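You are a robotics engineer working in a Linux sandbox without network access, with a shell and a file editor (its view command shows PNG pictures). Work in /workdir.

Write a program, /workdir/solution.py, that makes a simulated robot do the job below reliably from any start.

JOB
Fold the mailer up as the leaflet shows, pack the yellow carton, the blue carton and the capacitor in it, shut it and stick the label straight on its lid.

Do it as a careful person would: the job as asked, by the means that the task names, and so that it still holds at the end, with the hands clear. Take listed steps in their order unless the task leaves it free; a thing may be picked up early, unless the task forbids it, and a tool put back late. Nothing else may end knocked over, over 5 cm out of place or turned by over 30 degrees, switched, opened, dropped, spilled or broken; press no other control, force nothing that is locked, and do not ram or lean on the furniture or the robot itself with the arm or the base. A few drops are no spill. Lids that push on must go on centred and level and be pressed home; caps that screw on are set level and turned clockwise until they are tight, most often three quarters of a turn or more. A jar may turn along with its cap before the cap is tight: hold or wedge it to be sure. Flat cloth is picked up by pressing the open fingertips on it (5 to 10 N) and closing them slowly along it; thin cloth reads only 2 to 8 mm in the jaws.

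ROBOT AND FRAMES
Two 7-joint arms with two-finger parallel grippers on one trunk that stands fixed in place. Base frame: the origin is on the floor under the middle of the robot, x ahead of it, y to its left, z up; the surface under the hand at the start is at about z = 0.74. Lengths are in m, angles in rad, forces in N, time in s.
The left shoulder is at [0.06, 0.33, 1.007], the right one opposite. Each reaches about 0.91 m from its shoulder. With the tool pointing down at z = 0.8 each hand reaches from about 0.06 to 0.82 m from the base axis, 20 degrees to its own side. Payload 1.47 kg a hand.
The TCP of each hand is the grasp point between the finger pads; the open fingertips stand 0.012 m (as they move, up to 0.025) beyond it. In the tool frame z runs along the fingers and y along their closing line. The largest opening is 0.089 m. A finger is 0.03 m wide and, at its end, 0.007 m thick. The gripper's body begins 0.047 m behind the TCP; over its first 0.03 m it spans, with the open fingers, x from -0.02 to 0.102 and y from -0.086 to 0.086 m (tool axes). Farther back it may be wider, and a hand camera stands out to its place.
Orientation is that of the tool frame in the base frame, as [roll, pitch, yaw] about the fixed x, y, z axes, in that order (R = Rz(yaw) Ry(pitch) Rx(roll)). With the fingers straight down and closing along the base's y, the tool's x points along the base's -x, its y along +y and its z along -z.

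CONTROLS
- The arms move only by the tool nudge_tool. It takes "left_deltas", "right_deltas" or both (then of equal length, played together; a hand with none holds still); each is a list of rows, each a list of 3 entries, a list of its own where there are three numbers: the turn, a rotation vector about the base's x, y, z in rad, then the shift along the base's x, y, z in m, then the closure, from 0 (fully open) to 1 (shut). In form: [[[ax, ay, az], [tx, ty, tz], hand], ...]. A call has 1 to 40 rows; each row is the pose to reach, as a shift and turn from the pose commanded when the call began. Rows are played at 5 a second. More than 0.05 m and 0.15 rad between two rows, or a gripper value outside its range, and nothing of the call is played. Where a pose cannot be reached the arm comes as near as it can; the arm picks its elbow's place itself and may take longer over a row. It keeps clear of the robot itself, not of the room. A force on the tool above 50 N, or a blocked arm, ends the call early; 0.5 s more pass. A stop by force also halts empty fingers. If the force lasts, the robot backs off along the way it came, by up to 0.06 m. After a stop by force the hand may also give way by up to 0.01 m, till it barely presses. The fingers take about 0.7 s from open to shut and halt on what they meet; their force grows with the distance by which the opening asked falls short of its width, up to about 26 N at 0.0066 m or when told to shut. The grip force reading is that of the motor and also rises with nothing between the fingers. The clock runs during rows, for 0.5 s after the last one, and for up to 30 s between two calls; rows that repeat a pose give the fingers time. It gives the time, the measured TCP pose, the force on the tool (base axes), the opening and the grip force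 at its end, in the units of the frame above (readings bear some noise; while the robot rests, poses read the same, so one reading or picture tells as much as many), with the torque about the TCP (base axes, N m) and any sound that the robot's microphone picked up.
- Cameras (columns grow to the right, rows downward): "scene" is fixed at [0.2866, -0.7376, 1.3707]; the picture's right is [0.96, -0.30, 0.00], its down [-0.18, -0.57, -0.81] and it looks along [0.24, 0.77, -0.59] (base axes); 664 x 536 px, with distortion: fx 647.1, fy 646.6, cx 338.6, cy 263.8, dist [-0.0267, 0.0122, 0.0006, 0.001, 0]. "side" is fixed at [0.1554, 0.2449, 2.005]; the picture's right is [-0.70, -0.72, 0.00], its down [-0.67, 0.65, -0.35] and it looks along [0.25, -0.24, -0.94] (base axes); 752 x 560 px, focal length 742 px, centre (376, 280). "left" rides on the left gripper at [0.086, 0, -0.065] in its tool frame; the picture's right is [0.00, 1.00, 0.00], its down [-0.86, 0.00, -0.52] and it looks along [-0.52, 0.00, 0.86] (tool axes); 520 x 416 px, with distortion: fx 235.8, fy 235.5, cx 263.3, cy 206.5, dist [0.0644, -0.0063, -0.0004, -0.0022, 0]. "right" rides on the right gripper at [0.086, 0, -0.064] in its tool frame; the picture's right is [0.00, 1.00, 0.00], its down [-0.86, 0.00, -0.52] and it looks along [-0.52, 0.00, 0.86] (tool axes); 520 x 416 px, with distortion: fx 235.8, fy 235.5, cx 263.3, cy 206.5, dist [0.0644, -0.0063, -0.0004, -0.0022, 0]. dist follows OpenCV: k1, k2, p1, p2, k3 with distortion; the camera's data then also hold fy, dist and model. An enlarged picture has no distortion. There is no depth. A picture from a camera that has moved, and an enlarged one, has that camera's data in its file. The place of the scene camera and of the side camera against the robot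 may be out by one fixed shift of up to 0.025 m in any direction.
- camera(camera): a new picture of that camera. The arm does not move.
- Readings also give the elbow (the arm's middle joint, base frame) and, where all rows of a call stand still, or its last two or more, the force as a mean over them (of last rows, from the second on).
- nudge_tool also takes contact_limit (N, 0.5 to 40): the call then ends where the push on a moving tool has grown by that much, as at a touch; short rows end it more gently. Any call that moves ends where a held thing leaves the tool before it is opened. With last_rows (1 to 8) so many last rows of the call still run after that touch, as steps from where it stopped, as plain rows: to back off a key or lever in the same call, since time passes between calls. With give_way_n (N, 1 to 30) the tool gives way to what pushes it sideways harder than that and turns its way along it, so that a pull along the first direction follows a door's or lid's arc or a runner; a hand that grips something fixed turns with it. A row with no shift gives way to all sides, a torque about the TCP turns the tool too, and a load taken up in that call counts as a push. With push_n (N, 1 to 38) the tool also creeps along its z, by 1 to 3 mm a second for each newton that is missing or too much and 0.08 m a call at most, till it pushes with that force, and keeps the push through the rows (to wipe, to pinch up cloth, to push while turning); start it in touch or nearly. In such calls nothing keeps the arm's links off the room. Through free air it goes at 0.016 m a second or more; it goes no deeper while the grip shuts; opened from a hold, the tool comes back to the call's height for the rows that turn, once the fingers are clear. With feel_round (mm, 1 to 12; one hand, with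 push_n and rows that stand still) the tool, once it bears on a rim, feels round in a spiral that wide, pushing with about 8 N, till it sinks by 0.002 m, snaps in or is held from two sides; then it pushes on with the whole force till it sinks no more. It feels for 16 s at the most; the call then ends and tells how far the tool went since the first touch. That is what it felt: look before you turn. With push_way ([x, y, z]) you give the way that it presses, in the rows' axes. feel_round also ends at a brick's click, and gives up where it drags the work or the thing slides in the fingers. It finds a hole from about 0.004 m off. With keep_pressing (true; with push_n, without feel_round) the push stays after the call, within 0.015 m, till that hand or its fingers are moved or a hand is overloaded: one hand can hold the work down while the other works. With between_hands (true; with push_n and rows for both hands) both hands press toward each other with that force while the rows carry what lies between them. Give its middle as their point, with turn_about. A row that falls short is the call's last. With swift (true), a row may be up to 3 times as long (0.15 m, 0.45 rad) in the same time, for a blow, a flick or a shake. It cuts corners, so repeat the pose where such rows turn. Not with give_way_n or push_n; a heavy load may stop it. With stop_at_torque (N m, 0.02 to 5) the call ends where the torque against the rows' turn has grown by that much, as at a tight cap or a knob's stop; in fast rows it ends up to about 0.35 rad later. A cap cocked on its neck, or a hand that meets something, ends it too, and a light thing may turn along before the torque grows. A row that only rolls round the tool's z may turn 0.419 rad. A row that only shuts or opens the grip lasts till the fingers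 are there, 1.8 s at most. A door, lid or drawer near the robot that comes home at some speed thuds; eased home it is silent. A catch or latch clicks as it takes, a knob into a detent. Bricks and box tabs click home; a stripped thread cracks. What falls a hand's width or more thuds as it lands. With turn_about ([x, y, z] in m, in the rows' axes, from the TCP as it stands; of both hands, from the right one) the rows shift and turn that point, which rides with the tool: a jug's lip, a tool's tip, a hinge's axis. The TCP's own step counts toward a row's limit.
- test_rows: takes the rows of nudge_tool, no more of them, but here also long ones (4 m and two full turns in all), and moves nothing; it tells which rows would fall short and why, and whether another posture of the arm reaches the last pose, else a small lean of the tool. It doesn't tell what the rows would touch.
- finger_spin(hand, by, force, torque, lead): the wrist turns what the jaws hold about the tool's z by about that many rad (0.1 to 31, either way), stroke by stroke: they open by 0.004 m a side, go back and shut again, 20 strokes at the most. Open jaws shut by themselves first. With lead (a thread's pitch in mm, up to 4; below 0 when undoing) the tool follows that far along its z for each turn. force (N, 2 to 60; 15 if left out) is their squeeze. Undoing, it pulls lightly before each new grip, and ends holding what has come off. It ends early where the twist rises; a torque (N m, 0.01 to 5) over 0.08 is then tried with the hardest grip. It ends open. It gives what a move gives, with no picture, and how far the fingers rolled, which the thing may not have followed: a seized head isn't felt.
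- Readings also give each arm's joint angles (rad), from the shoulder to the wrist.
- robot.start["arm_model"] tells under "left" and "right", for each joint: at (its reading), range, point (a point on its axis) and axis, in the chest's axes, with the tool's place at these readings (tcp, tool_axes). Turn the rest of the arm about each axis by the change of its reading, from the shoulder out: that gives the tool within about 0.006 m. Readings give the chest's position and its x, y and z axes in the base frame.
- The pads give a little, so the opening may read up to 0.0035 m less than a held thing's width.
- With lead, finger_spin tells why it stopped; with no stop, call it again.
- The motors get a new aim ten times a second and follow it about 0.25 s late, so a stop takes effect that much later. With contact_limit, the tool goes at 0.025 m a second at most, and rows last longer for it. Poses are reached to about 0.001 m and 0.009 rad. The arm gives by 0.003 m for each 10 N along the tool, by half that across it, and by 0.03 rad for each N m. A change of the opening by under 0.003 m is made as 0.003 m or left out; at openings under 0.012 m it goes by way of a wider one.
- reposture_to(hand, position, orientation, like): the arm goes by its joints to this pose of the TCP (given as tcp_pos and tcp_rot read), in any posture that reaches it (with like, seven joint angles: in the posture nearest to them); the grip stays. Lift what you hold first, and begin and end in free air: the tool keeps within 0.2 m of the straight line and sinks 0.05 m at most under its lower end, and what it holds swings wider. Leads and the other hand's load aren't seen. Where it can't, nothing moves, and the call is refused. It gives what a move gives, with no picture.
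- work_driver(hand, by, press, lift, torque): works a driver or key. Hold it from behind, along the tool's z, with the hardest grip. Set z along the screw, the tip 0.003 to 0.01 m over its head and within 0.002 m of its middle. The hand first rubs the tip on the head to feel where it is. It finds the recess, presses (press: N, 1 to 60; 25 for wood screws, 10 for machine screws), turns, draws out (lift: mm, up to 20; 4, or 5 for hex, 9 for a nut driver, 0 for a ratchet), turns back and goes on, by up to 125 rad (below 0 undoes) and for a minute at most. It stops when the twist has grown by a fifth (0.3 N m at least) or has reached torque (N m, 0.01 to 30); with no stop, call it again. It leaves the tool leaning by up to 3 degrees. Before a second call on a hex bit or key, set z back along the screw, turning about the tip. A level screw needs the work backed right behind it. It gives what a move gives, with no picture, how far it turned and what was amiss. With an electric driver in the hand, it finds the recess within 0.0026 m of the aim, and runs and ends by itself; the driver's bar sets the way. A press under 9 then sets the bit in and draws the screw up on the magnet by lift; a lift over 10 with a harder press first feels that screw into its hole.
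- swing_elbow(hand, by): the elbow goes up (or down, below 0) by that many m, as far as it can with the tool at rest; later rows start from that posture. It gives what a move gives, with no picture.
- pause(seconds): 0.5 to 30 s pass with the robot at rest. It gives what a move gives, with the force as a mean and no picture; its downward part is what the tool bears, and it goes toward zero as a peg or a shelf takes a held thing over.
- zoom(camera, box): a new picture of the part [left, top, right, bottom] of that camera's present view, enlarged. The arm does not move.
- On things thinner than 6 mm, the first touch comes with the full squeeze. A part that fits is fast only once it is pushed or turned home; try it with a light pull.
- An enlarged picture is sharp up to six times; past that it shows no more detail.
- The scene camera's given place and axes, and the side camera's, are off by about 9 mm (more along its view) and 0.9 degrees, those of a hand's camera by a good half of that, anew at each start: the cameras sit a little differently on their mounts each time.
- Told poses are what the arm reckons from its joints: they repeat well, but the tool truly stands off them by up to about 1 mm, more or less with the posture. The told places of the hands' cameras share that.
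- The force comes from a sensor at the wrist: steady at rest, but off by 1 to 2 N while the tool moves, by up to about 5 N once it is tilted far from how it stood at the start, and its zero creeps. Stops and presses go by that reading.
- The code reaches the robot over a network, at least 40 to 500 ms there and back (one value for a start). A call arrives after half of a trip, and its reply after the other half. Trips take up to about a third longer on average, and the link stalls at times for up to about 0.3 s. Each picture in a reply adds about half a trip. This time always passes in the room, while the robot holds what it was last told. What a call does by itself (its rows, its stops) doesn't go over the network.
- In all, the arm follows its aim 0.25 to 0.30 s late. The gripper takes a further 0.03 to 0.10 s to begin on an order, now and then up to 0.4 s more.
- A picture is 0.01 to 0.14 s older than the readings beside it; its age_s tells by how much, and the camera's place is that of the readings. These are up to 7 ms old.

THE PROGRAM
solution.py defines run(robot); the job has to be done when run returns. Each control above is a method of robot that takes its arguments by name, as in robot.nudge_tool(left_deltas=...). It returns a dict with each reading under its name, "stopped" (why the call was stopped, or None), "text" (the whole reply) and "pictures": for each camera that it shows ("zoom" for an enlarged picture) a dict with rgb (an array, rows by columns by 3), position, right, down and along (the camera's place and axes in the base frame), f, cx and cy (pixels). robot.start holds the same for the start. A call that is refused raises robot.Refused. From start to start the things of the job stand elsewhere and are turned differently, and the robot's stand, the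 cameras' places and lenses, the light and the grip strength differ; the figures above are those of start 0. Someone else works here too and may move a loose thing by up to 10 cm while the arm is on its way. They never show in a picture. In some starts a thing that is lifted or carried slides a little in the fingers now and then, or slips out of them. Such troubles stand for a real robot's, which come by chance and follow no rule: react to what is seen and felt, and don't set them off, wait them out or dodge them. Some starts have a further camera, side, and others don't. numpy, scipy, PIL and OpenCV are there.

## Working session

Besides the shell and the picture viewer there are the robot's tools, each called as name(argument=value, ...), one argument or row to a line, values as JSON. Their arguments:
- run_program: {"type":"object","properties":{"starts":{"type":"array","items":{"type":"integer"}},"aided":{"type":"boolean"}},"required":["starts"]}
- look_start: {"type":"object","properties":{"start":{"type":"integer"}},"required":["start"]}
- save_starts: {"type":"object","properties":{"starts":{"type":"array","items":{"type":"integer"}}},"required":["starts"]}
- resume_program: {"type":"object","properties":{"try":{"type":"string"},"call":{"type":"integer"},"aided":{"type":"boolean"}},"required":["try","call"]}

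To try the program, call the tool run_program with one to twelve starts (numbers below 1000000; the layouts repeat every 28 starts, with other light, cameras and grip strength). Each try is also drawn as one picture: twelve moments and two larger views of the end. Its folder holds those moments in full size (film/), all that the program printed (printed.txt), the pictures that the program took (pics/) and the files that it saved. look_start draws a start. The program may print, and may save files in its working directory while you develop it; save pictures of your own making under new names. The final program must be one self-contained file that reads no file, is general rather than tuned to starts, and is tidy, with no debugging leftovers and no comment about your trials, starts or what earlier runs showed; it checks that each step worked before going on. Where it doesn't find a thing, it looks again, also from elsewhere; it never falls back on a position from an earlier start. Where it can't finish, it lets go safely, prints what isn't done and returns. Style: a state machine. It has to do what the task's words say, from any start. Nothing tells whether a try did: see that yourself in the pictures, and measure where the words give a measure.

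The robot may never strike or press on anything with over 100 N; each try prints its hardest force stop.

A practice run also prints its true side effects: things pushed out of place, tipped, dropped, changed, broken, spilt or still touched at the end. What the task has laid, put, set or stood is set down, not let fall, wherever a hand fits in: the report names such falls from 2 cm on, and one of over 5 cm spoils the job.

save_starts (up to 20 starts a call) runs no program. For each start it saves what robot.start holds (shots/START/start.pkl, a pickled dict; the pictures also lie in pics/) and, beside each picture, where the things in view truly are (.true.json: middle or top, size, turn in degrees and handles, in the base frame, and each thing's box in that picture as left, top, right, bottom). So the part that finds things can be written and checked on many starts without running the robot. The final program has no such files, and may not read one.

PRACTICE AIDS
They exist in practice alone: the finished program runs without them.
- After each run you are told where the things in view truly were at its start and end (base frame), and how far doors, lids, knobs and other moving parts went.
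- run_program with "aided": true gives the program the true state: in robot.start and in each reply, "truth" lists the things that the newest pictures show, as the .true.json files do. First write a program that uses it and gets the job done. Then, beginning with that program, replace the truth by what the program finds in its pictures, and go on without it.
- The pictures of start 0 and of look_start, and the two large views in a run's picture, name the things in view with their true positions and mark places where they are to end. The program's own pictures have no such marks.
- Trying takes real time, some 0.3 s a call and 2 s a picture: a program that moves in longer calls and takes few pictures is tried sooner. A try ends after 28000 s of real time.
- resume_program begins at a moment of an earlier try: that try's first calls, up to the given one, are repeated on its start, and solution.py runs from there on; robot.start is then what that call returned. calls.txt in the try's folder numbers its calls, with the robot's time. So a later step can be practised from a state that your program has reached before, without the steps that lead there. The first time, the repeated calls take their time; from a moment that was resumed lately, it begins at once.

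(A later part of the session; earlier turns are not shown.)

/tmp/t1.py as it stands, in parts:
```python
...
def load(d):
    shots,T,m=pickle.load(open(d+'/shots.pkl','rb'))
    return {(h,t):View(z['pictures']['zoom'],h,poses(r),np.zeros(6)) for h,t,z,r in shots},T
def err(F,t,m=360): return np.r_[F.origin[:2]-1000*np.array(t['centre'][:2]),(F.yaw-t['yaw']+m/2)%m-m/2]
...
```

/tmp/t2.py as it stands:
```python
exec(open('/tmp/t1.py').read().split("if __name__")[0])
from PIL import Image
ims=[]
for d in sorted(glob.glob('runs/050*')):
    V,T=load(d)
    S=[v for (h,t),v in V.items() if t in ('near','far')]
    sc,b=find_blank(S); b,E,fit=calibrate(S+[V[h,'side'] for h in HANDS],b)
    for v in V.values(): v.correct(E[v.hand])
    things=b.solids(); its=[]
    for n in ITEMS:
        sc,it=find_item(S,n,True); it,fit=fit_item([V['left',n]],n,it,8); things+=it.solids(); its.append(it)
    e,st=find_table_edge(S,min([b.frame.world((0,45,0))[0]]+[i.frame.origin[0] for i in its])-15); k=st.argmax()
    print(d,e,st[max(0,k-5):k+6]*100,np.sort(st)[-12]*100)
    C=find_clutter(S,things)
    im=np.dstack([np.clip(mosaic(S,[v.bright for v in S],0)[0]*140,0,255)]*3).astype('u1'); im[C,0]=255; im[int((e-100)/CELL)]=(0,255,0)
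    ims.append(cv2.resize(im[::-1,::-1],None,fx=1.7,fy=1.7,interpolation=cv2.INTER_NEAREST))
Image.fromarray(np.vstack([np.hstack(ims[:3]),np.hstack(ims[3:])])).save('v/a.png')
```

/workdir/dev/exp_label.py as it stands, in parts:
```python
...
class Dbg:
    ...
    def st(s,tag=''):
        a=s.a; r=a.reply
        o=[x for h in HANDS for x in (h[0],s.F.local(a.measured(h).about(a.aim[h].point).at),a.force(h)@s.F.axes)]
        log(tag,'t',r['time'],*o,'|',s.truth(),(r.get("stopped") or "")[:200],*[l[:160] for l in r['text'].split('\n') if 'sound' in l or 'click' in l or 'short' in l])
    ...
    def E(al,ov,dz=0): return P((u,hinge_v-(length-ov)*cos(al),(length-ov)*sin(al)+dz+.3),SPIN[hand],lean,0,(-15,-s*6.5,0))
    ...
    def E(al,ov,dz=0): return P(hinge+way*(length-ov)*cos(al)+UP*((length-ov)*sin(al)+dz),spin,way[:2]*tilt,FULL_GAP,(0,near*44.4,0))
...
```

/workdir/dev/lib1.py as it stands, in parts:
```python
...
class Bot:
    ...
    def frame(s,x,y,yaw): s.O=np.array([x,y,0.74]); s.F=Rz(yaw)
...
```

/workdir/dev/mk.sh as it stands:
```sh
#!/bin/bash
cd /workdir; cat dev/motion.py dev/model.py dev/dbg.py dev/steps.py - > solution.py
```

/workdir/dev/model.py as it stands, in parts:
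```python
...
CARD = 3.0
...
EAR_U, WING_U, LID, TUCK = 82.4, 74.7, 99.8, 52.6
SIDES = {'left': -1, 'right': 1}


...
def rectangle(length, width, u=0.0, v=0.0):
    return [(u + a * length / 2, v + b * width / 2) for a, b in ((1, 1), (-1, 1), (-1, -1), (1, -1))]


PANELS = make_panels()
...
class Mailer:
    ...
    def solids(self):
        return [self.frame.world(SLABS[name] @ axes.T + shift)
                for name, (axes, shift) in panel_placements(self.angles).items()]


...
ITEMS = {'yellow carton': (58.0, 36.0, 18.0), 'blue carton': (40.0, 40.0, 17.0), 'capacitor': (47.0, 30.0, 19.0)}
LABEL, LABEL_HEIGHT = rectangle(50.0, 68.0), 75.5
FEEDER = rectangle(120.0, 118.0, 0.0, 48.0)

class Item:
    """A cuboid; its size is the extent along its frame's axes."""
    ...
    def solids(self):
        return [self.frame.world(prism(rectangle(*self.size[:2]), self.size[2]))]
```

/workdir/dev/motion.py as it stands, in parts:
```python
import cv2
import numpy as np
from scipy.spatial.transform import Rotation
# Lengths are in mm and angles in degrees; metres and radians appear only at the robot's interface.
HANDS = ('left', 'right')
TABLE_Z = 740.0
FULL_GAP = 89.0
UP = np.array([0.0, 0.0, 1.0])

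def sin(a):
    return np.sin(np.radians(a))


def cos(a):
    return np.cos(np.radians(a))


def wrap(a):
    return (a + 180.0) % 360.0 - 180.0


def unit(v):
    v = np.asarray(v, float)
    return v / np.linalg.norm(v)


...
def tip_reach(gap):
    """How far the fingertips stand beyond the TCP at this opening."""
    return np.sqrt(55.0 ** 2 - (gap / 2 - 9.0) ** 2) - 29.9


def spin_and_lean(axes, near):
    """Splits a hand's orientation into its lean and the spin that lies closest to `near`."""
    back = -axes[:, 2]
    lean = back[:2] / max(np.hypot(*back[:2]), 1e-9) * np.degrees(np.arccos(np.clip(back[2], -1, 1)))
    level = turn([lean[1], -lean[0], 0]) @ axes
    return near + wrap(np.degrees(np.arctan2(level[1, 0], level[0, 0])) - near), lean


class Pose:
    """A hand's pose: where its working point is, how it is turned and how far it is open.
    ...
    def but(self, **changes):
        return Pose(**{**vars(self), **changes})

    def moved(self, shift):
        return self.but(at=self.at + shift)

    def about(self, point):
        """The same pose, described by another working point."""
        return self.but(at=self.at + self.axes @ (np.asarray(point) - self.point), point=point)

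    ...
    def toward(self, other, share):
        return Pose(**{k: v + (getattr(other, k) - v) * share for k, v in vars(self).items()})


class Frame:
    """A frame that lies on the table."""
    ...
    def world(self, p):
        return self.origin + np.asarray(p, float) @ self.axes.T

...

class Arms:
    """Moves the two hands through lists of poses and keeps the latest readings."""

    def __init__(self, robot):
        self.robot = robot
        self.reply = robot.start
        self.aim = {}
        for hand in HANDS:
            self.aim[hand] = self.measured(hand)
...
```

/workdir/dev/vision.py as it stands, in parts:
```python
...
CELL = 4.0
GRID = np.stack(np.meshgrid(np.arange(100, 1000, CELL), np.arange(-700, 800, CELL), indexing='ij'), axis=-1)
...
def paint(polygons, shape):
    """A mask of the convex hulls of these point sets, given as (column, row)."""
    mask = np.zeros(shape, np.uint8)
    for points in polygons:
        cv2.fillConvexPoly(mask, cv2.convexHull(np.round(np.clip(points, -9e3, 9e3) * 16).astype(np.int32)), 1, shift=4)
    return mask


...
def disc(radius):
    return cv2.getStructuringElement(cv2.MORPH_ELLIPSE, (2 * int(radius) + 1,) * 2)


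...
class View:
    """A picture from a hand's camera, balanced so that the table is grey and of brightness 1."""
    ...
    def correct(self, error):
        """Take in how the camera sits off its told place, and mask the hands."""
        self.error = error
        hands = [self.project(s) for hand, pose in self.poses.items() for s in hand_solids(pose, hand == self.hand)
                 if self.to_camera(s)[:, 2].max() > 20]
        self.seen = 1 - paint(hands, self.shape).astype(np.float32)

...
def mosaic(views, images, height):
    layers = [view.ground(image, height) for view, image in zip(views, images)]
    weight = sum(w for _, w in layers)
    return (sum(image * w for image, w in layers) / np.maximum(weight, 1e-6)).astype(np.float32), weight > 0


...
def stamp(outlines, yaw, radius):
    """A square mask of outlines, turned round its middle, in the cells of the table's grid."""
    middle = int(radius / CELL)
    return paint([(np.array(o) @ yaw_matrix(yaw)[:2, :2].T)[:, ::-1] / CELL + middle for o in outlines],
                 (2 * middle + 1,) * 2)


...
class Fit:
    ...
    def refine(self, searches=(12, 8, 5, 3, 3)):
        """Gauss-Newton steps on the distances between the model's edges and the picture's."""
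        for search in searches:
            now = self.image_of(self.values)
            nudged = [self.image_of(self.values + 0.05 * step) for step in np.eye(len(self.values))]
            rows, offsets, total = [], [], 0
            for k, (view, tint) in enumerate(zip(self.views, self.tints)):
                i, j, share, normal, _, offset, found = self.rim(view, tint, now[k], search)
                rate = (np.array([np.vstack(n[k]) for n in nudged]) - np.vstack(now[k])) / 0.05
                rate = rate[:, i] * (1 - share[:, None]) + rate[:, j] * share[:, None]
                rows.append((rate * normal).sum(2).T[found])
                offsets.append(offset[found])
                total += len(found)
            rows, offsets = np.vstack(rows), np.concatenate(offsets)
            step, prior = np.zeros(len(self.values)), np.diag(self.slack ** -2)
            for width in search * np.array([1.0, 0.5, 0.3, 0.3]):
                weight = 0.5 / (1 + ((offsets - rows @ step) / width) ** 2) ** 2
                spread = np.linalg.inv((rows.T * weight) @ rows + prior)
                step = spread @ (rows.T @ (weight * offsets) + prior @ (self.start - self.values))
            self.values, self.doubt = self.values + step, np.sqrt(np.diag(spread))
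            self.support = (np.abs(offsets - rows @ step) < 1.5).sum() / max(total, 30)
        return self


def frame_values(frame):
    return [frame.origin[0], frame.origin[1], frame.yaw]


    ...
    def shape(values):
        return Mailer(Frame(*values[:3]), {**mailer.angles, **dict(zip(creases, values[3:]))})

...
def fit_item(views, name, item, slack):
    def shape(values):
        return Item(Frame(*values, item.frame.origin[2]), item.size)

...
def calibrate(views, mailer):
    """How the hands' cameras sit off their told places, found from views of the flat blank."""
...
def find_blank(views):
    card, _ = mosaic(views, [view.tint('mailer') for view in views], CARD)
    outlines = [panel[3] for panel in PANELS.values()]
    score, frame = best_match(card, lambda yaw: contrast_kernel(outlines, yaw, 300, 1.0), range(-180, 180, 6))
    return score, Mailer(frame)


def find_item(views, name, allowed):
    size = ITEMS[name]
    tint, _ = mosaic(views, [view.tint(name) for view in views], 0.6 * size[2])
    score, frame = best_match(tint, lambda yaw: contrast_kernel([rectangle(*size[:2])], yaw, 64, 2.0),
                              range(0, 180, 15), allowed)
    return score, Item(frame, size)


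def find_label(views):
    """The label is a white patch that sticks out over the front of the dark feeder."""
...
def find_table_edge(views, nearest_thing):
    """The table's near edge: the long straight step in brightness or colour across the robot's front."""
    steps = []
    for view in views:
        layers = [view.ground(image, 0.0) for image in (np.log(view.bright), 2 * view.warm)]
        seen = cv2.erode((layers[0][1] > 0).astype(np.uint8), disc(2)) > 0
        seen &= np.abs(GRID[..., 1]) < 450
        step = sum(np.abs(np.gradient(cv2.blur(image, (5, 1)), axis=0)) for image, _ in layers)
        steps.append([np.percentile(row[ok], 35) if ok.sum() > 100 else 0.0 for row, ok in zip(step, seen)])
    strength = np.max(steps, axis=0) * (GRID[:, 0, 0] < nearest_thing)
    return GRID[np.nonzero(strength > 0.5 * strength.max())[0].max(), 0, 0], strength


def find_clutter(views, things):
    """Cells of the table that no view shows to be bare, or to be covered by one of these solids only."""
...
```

View /workdir/v/a.png

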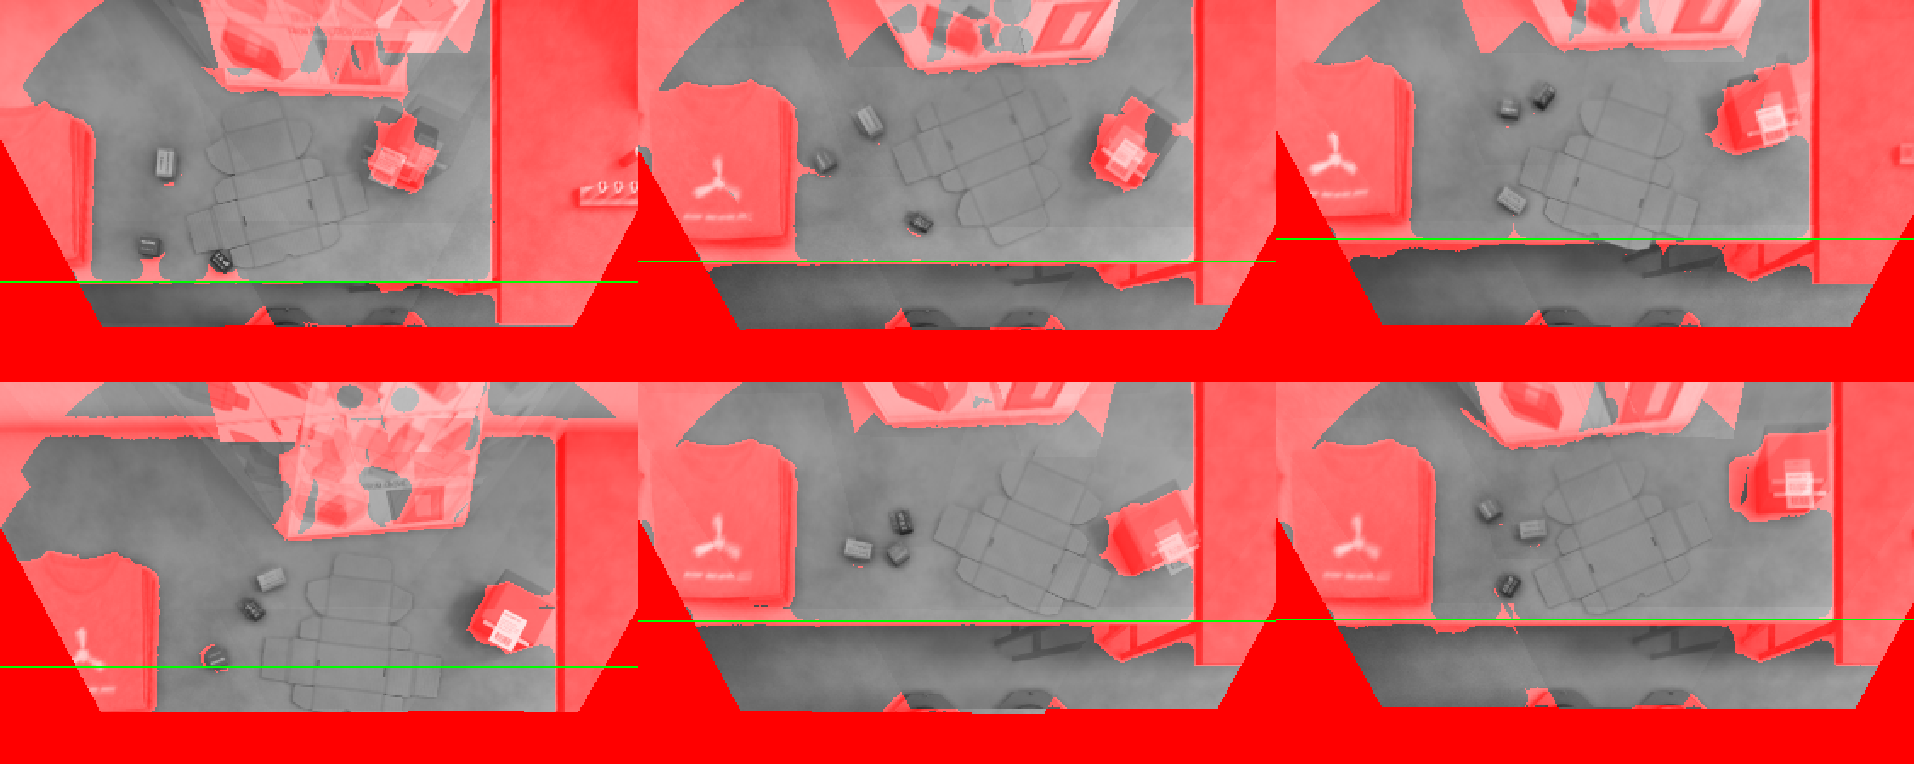

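```bash
cd /workdir
python3 - <<'E'
s=open('dev/motion.py').read()
i=s.index("class Arms:")
s=s[:i]+'''class Setback(Exception):
    """A step has not gone as it should."""


def shoulder(hand):
    return np.array([60.0, -330.0 * SIDES[hand], 1007.0])


def heading(hand, point):
    way = point - shoulder(hand)
    return np.degrees(np.arctan2(way[..., 1], way[..., 0]))


def overreach(hand, tip, pointing):
    """By how much a fingertip's place and direction lie beyond what the arm reaches with ease."""
    wrist = tip - 271 * pointing - shoulder(hand)
    along = (wrist * pointing).sum(-1)
    across = np.sqrt(np.maximum((wrist ** 2).sum(-1) - along ** 2, 0))
    return np.maximum(np.hypot(along, across - 76) - 622, 0)


def easy_spin(hand, spin, at, limit=150.0):
    """The spin nearest to this one that keeps the wrist's roll away from its stops."""
    middle = heading(hand, at)
    return float(np.clip(spin, middle - limit, middle + limit))


class Arms:
    """Moves the two hands through lists of poses and keeps the latest readings."""

    def __init__(self, robot):
        self.robot = robot
        self.reply = robot.start
        self.aim, self.bearing = {}, {}
        for hand in HANDS:
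            self.aim[hand] = self.measured(hand)

    def gap(self, hand):
        return 1000 * self.reply[hand + '_finger_gap']

    def force(self, hand):
        return np.array(self.reply.get(hand + '_mean force', self.reply[hand + '_force']))

    def measured(self, hand):
        axes = Rotation.from_euler('xyz', self.reply[hand + '_tcp_rot']).as_matrix()
        tcp = 1000 * np.array(self.reply[hand + '_tcp_pos'])
        near = heading(hand, tcp) - SIDES[hand] * np.degrees(self.reply[hand + '_joint angles'][6])
        gap = np.clip(self.gap(hand), 0, FULL_GAP)
        return Pose(tcp + axes[:, 2] * tip_reach(gap), *spin_and_lean(axes, near), gap)

    def resync(self, hand):
        """Take the measured pose as the commanded one, keeping the opening that was asked for."""
        old, now = self.aim[hand], self.measured(hand)
        tip = now.tcp + now.axes[:, 2] * tip_reach(old.gap)
        self.aim[hand] = now.but(at=tip, gap=old.gap).about(old.point)

    def reposture(self, hand, pose):
        """Go to a pose in the arm's usual posture, elbow up."""
        try:
            self.reply = self.robot.reposture_to(
                hand=hand, position=(pose.tcp / 1000).tolist(), like=[0.8, -0.45, -0.3, 2.05, -0.15, 1.5, -2.6],
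                orientation=Rotation.from_matrix(pose.axes).as_euler('xyz').tolist())
        except self.robot.Refused:
            return
        self.resync(hand)

    def rows(self, paths, step, swing):
        here = {hand: self.aim[hand] for hand in paths}
        rows = {hand: [] for hand in paths}
        for k in range(max(map(len, paths.values()))):
            goal = {hand: path[min(k, len(path) - 1)] for hand, path in paths.items()}
            count = 1
            for hand, b in goal.items():
                a = here[hand] = here[hand].about(b.point)
                angle = abs(b.spin - a.spin) + np.linalg.norm(b.lean - a.lean)
                way = np.linalg.norm(b.at - a.at) + np.radians(angle) * np.linalg.norm(b.tcp - b.at)
                only_rolls = np.linalg.norm(b.tcp - a.tcp) + np.linalg.norm(b.lean - a.lean) < 1e-3
                count = max(count, abs(b.spin - a.spin) / 23 if only_rolls else max(way / step, angle / swing))
            count = int(np.ceil(count - 1e-6))
            for hand, b in goal.items():
                rows[hand] += [here[hand].toward(b, (i + 1) / count) for i in range(count)]
            here = goal
        return rows

    def deltas(self, hand, poses):
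        start = self.aim[hand]
        return [[Rotation.from_matrix(p.axes @ start.axes.T).as_rotvec().tolist(),
                 ((p.tcp - start.tcp) / 1000).tolist(), float(np.clip(1 - p.gap / FULL_GAP, 0, 1))] for p in poses]

    def attempt(self, paths, step=36.0, swing=8.0, dwell=1, **options):
        """Play a pose or a list of poses for each hand named. Gives the reason of a stop and the rows left."""
        paths = {hand: path if isinstance(path, list) else [path] for hand, path in paths.items()}
        rows = {hand: r + r[-1:] * dwell for hand, r in self.rows(paths, step, swing).items()}
        for k in range(0, max(map(len, rows.values())), 40):
            part = {hand: r[k:k + 40] for hand, r in rows.items()}
            self.reply = self.robot.nudge_tool(**{h + '_deltas': self.deltas(h, r) for h, r in part.items()}, **options)
            self.aim.update({hand: r[-1] for hand, r in part.items()})
            stop = self.reply['stopped']
            if stop:
                row = re.search(r'row (\\d+)', stop)
                done = k + (int(row.group(1)) - 1 if row else 0)
                for hand in HANDS:
                    if hand in rows:
                        self.aim[hand] = rows[hand][done]
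                    self.resync(hand)
                return stop, {hand: r[done:] for hand, r in rows.items()}
        return None, {}

    def move(self, paths, carrying=False, **options):
        """Like attempt, but a stop is a setback. Card that merely slips off an empty hand is none."""
        for _ in range(5):
            stop, paths = self.attempt(paths, **options)
            if not stop:
                return
            if carrying or 'left the tool' not in stop:
                break
            for hand, (_, force) in list(self.bearing.items()):
                if hand not in paths:
                    self.bear(hand, force)
        self.bearing.clear()
        raise Setback(stop)

    def can_reach(self, hand, poses):
        return 'short' not in self.robot.test_rows(**{hand + '_deltas': self.deltas(hand, poses)})['text']

    def bear(self, hand, force):
        """Press straight down and keep pressing. The shift makes up for the arm's sideways give."""
        shift = unit((shoulder(hand) - self.aim[hand].at) * [1, 1, 0]) * 0.3 * force
        self.move({hand: self.aim[hand].moved(shift)}, step=1.2, dwell=6,
                  push_n=force, push_way=[0, 0, -1], keep_pressing=True)
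        self.bearing[hand] = shift, force

    def ease(self, hand):
        """Take the pressure off without dragging what lies under the hand."""
        if hand in self.bearing:
            shift, force = self.bearing.pop(hand)
            self.move({hand: self.aim[hand].moved(UP * 0.65 * force - shift)}, step=6)
            self.resync(hand)

    def wait(self, seconds):
        self.reply = self.robot.pause(seconds=seconds)
'''
s=s.replace("import cv2\n","import re\n\nimport cv2\n").replace("HANDS = ('left', 'right')\n","HANDS = ('left', 'right')\nSIDES = {'left': -1, 'right': 1}\nOTHER = {'left': 'right', 'right': 'left'}\n")
open('dev/motion.py','w').write(s)
s=open('dev/model.py').read()
s=s.replace("SIDES = {'left': -1, 'right': 1}\n","")
open('dev/model.py','w').write(s)
s=open('dev/vision.py').read()
s=s.replace("""    return GRID[np.nonzero(strength > 0.5 * strength.max())[0].max(), 0, 0], strength
""","""    if strength.max() < 0.03:
        return GRID[np.nonzero(strength)[0].min(), 0, 0]
    return GRID[np.nonzero(strength > 0.3 * strength.max())[0].max(), 0, 0] - CELL
""")
s=s.replace("""            rows, offsets, total = [], [], 0
""","""            rows, offsets, totals = [], [], []
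""").replace("                total += len(found)\n","                totals.append(max(len(found), 30))\n")
s=s.replace("""            rows, offsets = np.vstack(rows), np.concatenate(offsets)
""","""            cuts = np.cumsum([len(o) for o in offsets[:-1]], dtype=int)
            rows, offsets = np.vstack(rows), np.concatenate(offsets)
""")
s=s.replace("""            self.support = (np.abs(offsets - rows @ step) < 1.5).sum() / max(total, 30)
""","""        close = np.split(np.abs(offsets - rows @ step) < 2, cuts)
        self.support = min(part.sum() / total for part, total in zip(close, totals))
""")
s+='''

class Eyes:
    """Takes pictures with the hands' cameras."""

    def __init__(self, robot, arms):
        self.robot, self.arms = robot, arms
        self.errors = {hand: np.zeros(6) for hand in HANDS}
        self.mounts = {}
        for hand in HANDS:
            shot, pose = robot.camera(camera=hand)['pictures'][hand], arms.measured(hand)
            self.mounts[hand] = ((1000 * np.array(shot['position']) - pose.tcp) @ pose.axes,
                                 pose.axes.T @ np.array([shot[k] for k in ('right', 'down', 'along')]).T,
                                 shot['f'], np.array([shot['cx'], shot['cy']]), np.array(shot['rgb'].shape[1::-1]))

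    def aimed(self, hand, target, tilt, distance, spin, gap=0.0):
        """The pose in which the camera looks at a target, past the fingers, from `tilt` off the vertical."""
        place, axes = self.mounts[hand][:2]
        ray = unit(axes[:, 2] - 0.2 * axes[:, 1])
        lean = np.asarray(tilt) + np.degrees(np.arcsin(ray[0])) * np.array([cos(spin), sin(spin)])
        return Pose(target, spin, lean, gap, place + distance * ray - UP * tip_reach(gap)).about((0, 0, 0))

    def shoot(self, hand, solids=None, margin=30.0):
        """A picture, enlarged to show these solids with a margin round them."""
        place, axes, f, centre, size = self.mounts[hand]
        poses = {h: self.arms.measured(h) for h in HANDS}
        low, high = np.zeros(2), size
        if solids is not None:
            points = ((np.vstack(solids) - poses[hand].tcp) @ poses[hand].axes - place) @ axes
            depth = np.maximum(points[:, 2:], 50)
            pixels, border = centre + f * points[:, :2] / depth, f * margin / depth
            low = np.clip((pixels - border).min(0), 0, size - 90)
            high = np.clip((pixels + border).max(0), low + 90, size)
        shot = self.robot.zoom(camera=hand, box=[int(x) for x in (*low, *high)])['pictures']['zoom']
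        return View(shot, hand, poses, self.errors[hand])
'''
open('dev/vision.py','w').write(s)
E
cat > dev/plan.py <<'E'


# ---------------------------------------------------------------- room on the table
MIDDLE = np.array([0.0, 45.0, 0.0])
BLANK = [panel[3] for panel in PANELS.values()]
# Where the hands pass below the top of an item, and below the top of the feeder, while they fold.
LOW_WORK = [rectangle(560, 80), rectangle(70, 70, -100, 225)]
HIGH_WORK = [rectangle(680, 170, 0, -28), rectangle(520, 60, 0, 80), rectangle(160, 110, -155, 222)]
# Points of the blank on which a fingertip can drag it.
HANDLES = np.array([(s * u, v, CARD) for s in (-1, 1) for u, v in
                    ((182, 20), (182, -20), (104, -78), (104, 78), (98, 168), (35, 238), (50, -85))])


def border_points(outlines, spacing=28.0):
    mask = stamp(outlines, 0, 400)
    mask = cv2.morphologyEx(mask, cv2.MORPH_CLOSE, disc(3))
    border = max(cv2.findContours(mask, cv2.RETR_EXTERNAL, cv2.CHAIN_APPROX_NONE)[0], key=len)[:, 0, ::-1]
    corners = cv2.convexHull(np.vstack(outlines).astype(np.float32))[:, 0]
    return np.vstack([(border[::int(spacing / CELL)] - len(mask) // 2) * CELL, corners])


def spread(places, points):
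    """Points of the mailer's frame on the table, for an array of places (x, y, yaw)."""
    c, s = cos(places[..., 2:]), sin(places[..., 2:])
    u, v = np.asarray(points, float)[:, :2].T
    return np.stack([places[..., :1] + c * u - s * v, places[..., 1:2] + s * u + c * v], axis=-1)


def cells_of(outlines, places):
    """The cells of the table's grid that these outlines cover at any of these places."""
    return paint([(points - GRID[0, 0])[:, ::-1] / CELL for outline in outlines
                  for points in spread(np.reshape(places, (-1, 3)), outline)], GRID.shape[:2]) > 0


def distance_to(cells):
    return cv2.distanceTransform((~cells).astype(np.uint8), cv2.DIST_L2, 5) * CELL


def lookup(field, points):
    index = np.clip(np.round((points[..., :2] - GRID[0, 0]) / CELL).astype(int), 0, np.array(field.shape) - 1)
    return field[index[..., 0], index[..., 1]]


def lack(value, wanted):
    return np.maximum(wanted - value, 0)


def footprint(items):
    cells = np.zeros(GRID.shape[:2], bool)
    for item in items:
        cells |= cells_of([rectangle(*item.size[:2])], frame_values(item.frame))
    return cells


def drag_pose(hand, point, spin):
    """Shut fingertips on a point, leaning toward the shoulder, the camera on the outer side."""
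    return Pose(point, spin, -15 * np.array([cos(spin + 90 * SIDES[hand]), sin(spin + 90 * SIDES[hand])]))


class Table:
    """What is known of the free room on the table."""

    def __init__(self, edge, clutter, label):
        self.edge = edge
        feeder = cells_of([FEEDER, LABEL], frame_values(label.frame))
        clutter = clutter & (GRID[..., 0] > edge + 20) & (distance_to(feeder) > 45)
        _, parts, stats, _ = cv2.connectedComponentsWithStats(clutter.astype(np.uint8))
        self.room = distance_to(clutter & (stats[parts, cv2.CC_STAT_AREA] > 250) | feeder)

    def work_place(self, mailer, items):
        """Where to fold: facing the robot, on the table, within reach and with room for the hands."""
        places = np.stack(np.meshgrid(np.arange(self.edge + 60, 640, 8), np.arange(-150, 300, 10),
                                      np.arange(-130, -39, 4)), axis=-1).reshape(-1, 3).astype(float)
        x, y, yaw = places.T
        cost = np.abs(yaw + 90 - 1.2 * np.degrees(np.arctan2(y, x))) * 1.2 + 0.1 * np.abs(y)
        cost += 0.6 * lack(x, 490) + 0.1 * lack(490, x) + 0.03 * np.hypot(*(places[:, :2] - mailer.frame.origin[:2]).T)
        cost += 3 * lack(lookup(self.room, spread(places, border_points(BLANK + HIGH_WORK))).min(1), 16)
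        cost += 50 * (lookup(self.room, spread(places, border_points(BLANK + HIGH_WORK))) == 0).sum(1)
        cost += 3 * lack(spread(places, [(-86, -52), (86, -52), (165, -20)])[..., 0].min(1), self.edge + 20)
        for hand, point, lean in (('left', (-75, 226), (-45, -5)), ('right', (30, 85), (20, 0))):
            tip = np.c_[spread(places, [point])[:, 0], np.full(len(x), TABLE_Z + 15)]
            pointing = Pose(UP, 0, lean).axes[:, 2]
            pointing = np.c_[spread(places * [0, 0, 1], [pointing])[:, 0], np.full(len(x), pointing[2])]
            cost += 3 * overreach(hand, tip, pointing)
        taken = np.pad(distance_to(stamp(BLANK + LOW_WORK, 0, 400) > 0), 0)
        for item in items:
            way = item.frame.origin[:2] - places[:, :2]
            local = np.c_[way[:, 0] * cos(yaw) + way[:, 1] * sin(yaw), way[:, 1] * cos(yaw) - way[:, 0] * sin(yaw)]
            cost += 5 * (lookup(taken, local + 400 + GRID[0, 0]) < 50)
        return Frame(*places[cost.argmin()])

    def route(self, start, goal, items):
        """Places through which to drag the blank: to some spot, round on that spot, and on to the goal."""
        first, last = (np.r_[frame.world(MIDDLE)[:2], frame.yaw] for frame in (start, goal))
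        spots = np.vstack([(first[:2] + last[:2]) / 2, GRID[::4, ::4].reshape(-1, 2)])
        spots = spots[(spots[:, 0] > self.edge + 90) & (spots[:, 0] < 700) & (lookup(self.room, spots) > 150)]
        outline, share = border_points(BLANK) - MIDDLE[:2], np.linspace(0, 1, 7)[1:, None]
        item_room = distance_to(footprint(items))
        allowed = min(14, lookup(self.room, spread(first, outline)).min())
        best = np.inf, None
        short = wrap(last[2] - first[2])
        for swing in [short] + [short - 360 * np.sign(short)] * int(abs(short) > 120):
            for early, late in ((0.5, 0.5), (0.0, 1.0)):
                a, b = (np.c_[spots, np.full(len(spots), first[2] + k * swing)][:, None] for k in (early, late))
                end = np.r_[last[:2], first[2] + swing]
                turning = np.linspace(0, 1, 2 + int(abs(swing) * (late - early) / 6))[1:, None]
                ways = np.concatenate([first + (a - first) * share, a + (b - a) * turning, b + (end - b) * share], axis=1)
                points = spread(ways, outline)
                cost = 0.5 * abs(swing) + 10 * late + 0.2 * (np.linalg.norm(spots - first[:2], axis=1)
                                                             + np.linalg.norm(spots - last[:2], axis=1))
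                cost += 4 * lack(lookup(self.room, points), allowed).max(2).sum(1) + 50 * (lookup(self.room, points) == 0).sum((1, 2))
                cost += 0.03 * lack(points[..., 0], self.edge - 30).max(2).sum(1)
                cost += 0.3 * lack(lookup(item_room, points), 15).max(2).sum(1)
                if cost.min() < best[0]:
                    best = cost.min(), np.vstack([first, ways[cost.argmin()]])
        way = best[1]
        length = np.r_[0, np.cumsum(np.linalg.norm(np.diff(way, axis=0) * [1, 1, 3], axis=1) + 1e-6)]
        way = np.array([np.interp(np.linspace(0, length[-1], 2 + int(length[-1] / 10)), length, w) for w in way.T]).T
        return np.c_[spread(way, [-MIDDLE])[:, 0], way[:, 2]]

    def stroke(self, route):
        """Poses of both hands that drag the blank along as much of its route as one hold allows."""
        points = spread(route, HANDLES)
        points = np.dstack([points, np.full(points.shape[:2], TABLE_Z + CARD)])
        usable = {}
        for hand, s in SIDES.items():
            way = heading(hand, points)
            pointing = np.dstack([cos(way) * sin(15), sin(way) * sin(15), np.full(way.shape, -cos(15))])
            camera = points[..., :2] + 90 * np.dstack([cos(way - s * 105), sin(way - s * 105)])
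            usable[hand] = ((points[..., 0] > self.edge + 12) & (overreach(hand, points, pointing) == 0)
                            & (lookup(self.room, points - 20 * pointing / sin(15)) > 62)
                            & (lookup(self.room, points) > 25) & (lookup(self.room, camera) > 25))
        apart = points[:, :, None] - points[:, None]
        good = usable['left'][:, :, None] & usable['right'][:, None] & (apart[..., 1] > 150)
        steps = np.cumprod(good, axis=0).sum(0)
        pair = np.unravel_index(np.argmax(steps + np.linalg.norm(apart[0], axis=-1) / 150 * (steps > 1)), steps.shape)
        if steps[pair] < 2:
            raise Setback('the hands find no hold by which to drag the blank')
        tracks = {hand: points[:steps[pair], k] for hand, k in zip(HANDS, pair)}
        return {hand: [drag_pose(hand, p, heading(hand, track.mean(0)) - 90 * SIDES[hand]) for p in track]
                for hand, track in tracks.items()}

    def parking_place(self, hand, taken, others, near):
        """A free spot for an item, easy to reach and close to `near`."""
        spots = np.dstack([GRID, np.full(GRID.shape[:2], TABLE_Z + 8)])
        cost = np.linalg.norm(GRID - near[:2], axis=2) + 30 * lack(distance_to(taken), 58)
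        cost += 20 * lack(self.room, 62) + 20 * lack(GRID[..., 0], self.edge + 45)
        cost += 15 * lack(distance_to(footprint(others)), 62) + 10 * overreach(hand, spots + (spots - shoulder(hand)) * [0.04, 0.04, 0], -UP)
        return spots[np.unravel_index(cost.argmin(), cost.shape)]

    def grasp(self, hand, item, others, tall, for_packing):
        """The cost and pose of the best grasp of an item, and whether it can go into the mailer like that."""
        options, item_room, tall_room = [], distance_to(footprint(others)), distance_to(tall)
        for quarter in range(4):
            width = item.size[1 - quarter % 2]
            middle = heading(hand, item.frame.origin)
            spin = middle + wrap(item.frame.yaw + 90 * quarter - middle)
            for lean in (PACK_LEAN, 20, 0, -20, -38, 35):
                pose = Pose(item.frame.world((0, 0, 5 + 15 * abs(sin(lean)))), spin,
                            lean * np.array([cos(spin), sin(spin)]), width + 16)
                fingers = pose.at + np.array([(x, y * (width / 2 + 14), 0) for x in (-10, 10) for y in (-1, 1)]) @ pose.axes.T
                body, camera = (pose.at + pose.axes @ p for p in ((0, 0, -100), (86, 0, -95)))
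                packable = width <= min(item.size[:2]) + 1 and lean in (PACK_LEAN, 20)
                cost = 0.1 * abs(lean - PACK_LEAN) + 0.02 * abs(spin - middle) + 3 * lack(168, abs(spin - middle))
                cost += 3 * overreach(hand, pose.at, pose.axes[:, 2]) + 4 * lack(lookup(item_room, fingers).min(), 12)
                cost += 3 * lack(lookup(self.room, fingers).min(), 20) + 3 * lack(lookup(tall_room, body), 80)
                cost += 3 * lack(lookup(tall_room, camera), 35) + 2 * lack(lookup(self.room, camera), 25) * (lean > 20)
                options.append((cost + 25 * (for_packing and not packable), pose, packable))
        return min(options, key=lambda option: option[0])
E
sed -i "s/^FEEDER = rectangle(120.0, 118.0, 0.0, 48.0)/&\nPACK_LEAN = 10.0/" dev/model.py; sed -i "s/taken = np.pad(distance_to(stamp(BLANK + LOW_WORK, 0, 400) > 0), 0)/taken = distance_to(stamp(BLANK + LOW_WORK, 0, 400) > 0)/" dev/plan.py
cat > /tmp/t3.py <<'E'
exec(open('/tmp/t1.py').read().split("if __name__")[0]); exec(open('dev/plan.py').read())
from PIL import Image
ims=[]
def px(p): return np.round((np.array([796,996])-np.asarray(p)[...,1::-1])/CELL*1.7).astype(np.int32)
for d in sorted(glob.glob('runs/050*')):
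    V,T=load(d); t0=time.time()
    S=[v for (h,t),v in V.items() if t in ('near','far')]
    sc,b=find_blank(S); b,E,fit=calibrate(S+[V[h,'side'] for h in HANDS],b)
    for v in V.values(): v.correct(E[v.hand])
    things=b.solids(); its=[]
    for n in ITEMS:
        sc,it=find_item(S,n,True); it,fit=fit_item([V['left',n]],n,it,8); things+=it.solids(); its.append(it)
    sc,lab=find_label([V['right','label']]); lab,fit=fit_item([V['right','label']],'label',lab,8)
    e=find_table_edge(S,min([b.frame.world((0,45,0))[0]]+[i.frame.origin[0] for i in its])-15)
    tb=Table(e,find_clutter(S,things),lab); G=tb.work_place(b,its); R_=tb.route(b.frame,G,its)
    taken=cells_of(BLANK,R_)|cells_of(LOW_WORK,frame_values(G))
    im=np.dstack([np.clip(mosaic(S,[v.bright for v in S],0)[0]*140,0,255)]*3).astype('u1'); im[tb.room==0,0]=255; im[int((e-100)/CELL)]=(0,255,0); im[taken,2]=220
    im=cv2.resize(im[::-1,::-1],None,fx=1.7,fy=1.7,interpolation=cv2.INTER_NEAREST)
    for o in BLANK+HIGH_WORK: cv2.polylines(im,[px(spread(np.array(frame_values(G)),o))],True,(255,255,0),1)
    for k,it in enumerate(its):
        if distance_to(taken)[footprint([it])].min()<12:
            oth=its[:k]+its[k+1:]; c,p,pk=tb.grasp('left',it,oth,np.zeros_like(taken),False); q=tb.parking_place('left',taken,oth,it.frame.origin); cv2.line(im,px(it.frame.origin).tolist(),px(q).tolist(),(0,255,255),2); its[k]=Item(Frame(q[0],q[1],0),it.size); print('   park',k,round(c,1),p.lean)
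    r=R_; n=0
    while len(r)>1:
        try: st=tb.stroke(r)
        except Setback as x: print(x); break
        for h,c in (('left',(0,0,0)),('right',(255,255,255))): cv2.polylines(im,[px(np.array([p.at for p in st[h]]))],False,c,2)
        r=r[len(st['left'])-1:]; n+=1
    print(d,'label',err(lab.frame,T['label']),'edge',e,'goal',frame_values(G),'route',len(R_),'strokes',n,round(time.time()-t0,1))
    ims.append(im)
Image.fromarray(np.vstack([np.hstack(ims[:3]),np.hstack(ims[3:])])).save('v/a.png')
E
python3 /tmp/t3.py
```

```text
   park 0 0.2 [ 9.98 -0.71]
   park 1 0.5 [ 9.91 -1.36]
   park 2 0.7 [ 7.17 -6.97]
runs/050_start13 label [ 1.55  0.53 -0.32] edge 336.0 goal [np.float64(508.0), np.float64(30.0), -58.0] route 48 strokes 1 1.5
   park 0 0.7 [8.62 5.07]
   park 2 0.1 [ 8.4  -5.42]
runs/050_start15 label [-1.76  1.62 -0.42] edge 384.0 goal [np.float64(492.0), np.float64(0.0), -94.0] route 52 strokes 2 1.5
   park 0 0.5 [ 8.26 -5.64]
runs/050_start16 label [-0.49  2.23 -0.29] edge 432.0 goal [np.float64(516.0), np.float64(-30.0), -94.0] route 8 strokes 1 1.3
   park 0 0.8 [9.31 3.65]
   park 1 0.6 [9.25 3.81]
   park 2 0.6 [ 6.41 -7.67]
runs/050_start21 label [-1.3   0.77  0.33] edge 232.0 goal [np.float64(348.0), np.float64(50.0), -82.0] route 14 strokes 1 1.6
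   park 1 0.8 [ 5.91 -8.07]
   park 2 0.6 [9.66 2.58]
runs/050_start23 label [ 0.39  1.27 -0.46] edge 436.0 goal [np.float64(520.0), np.float64(30.0), -86.0] route 22 strokes 1 1.3
   park 2 0.4 [ 8.48 -5.3 ]
runs/050_start5 label [ 1.37 -3.28 -0.19] edge 436.0 goal [np.float64(512.0), np.float64(0.0), -90.0] route 12 strokes 1 1.2<string>:36: RuntimeWarning: overflow encountered in multiply
```

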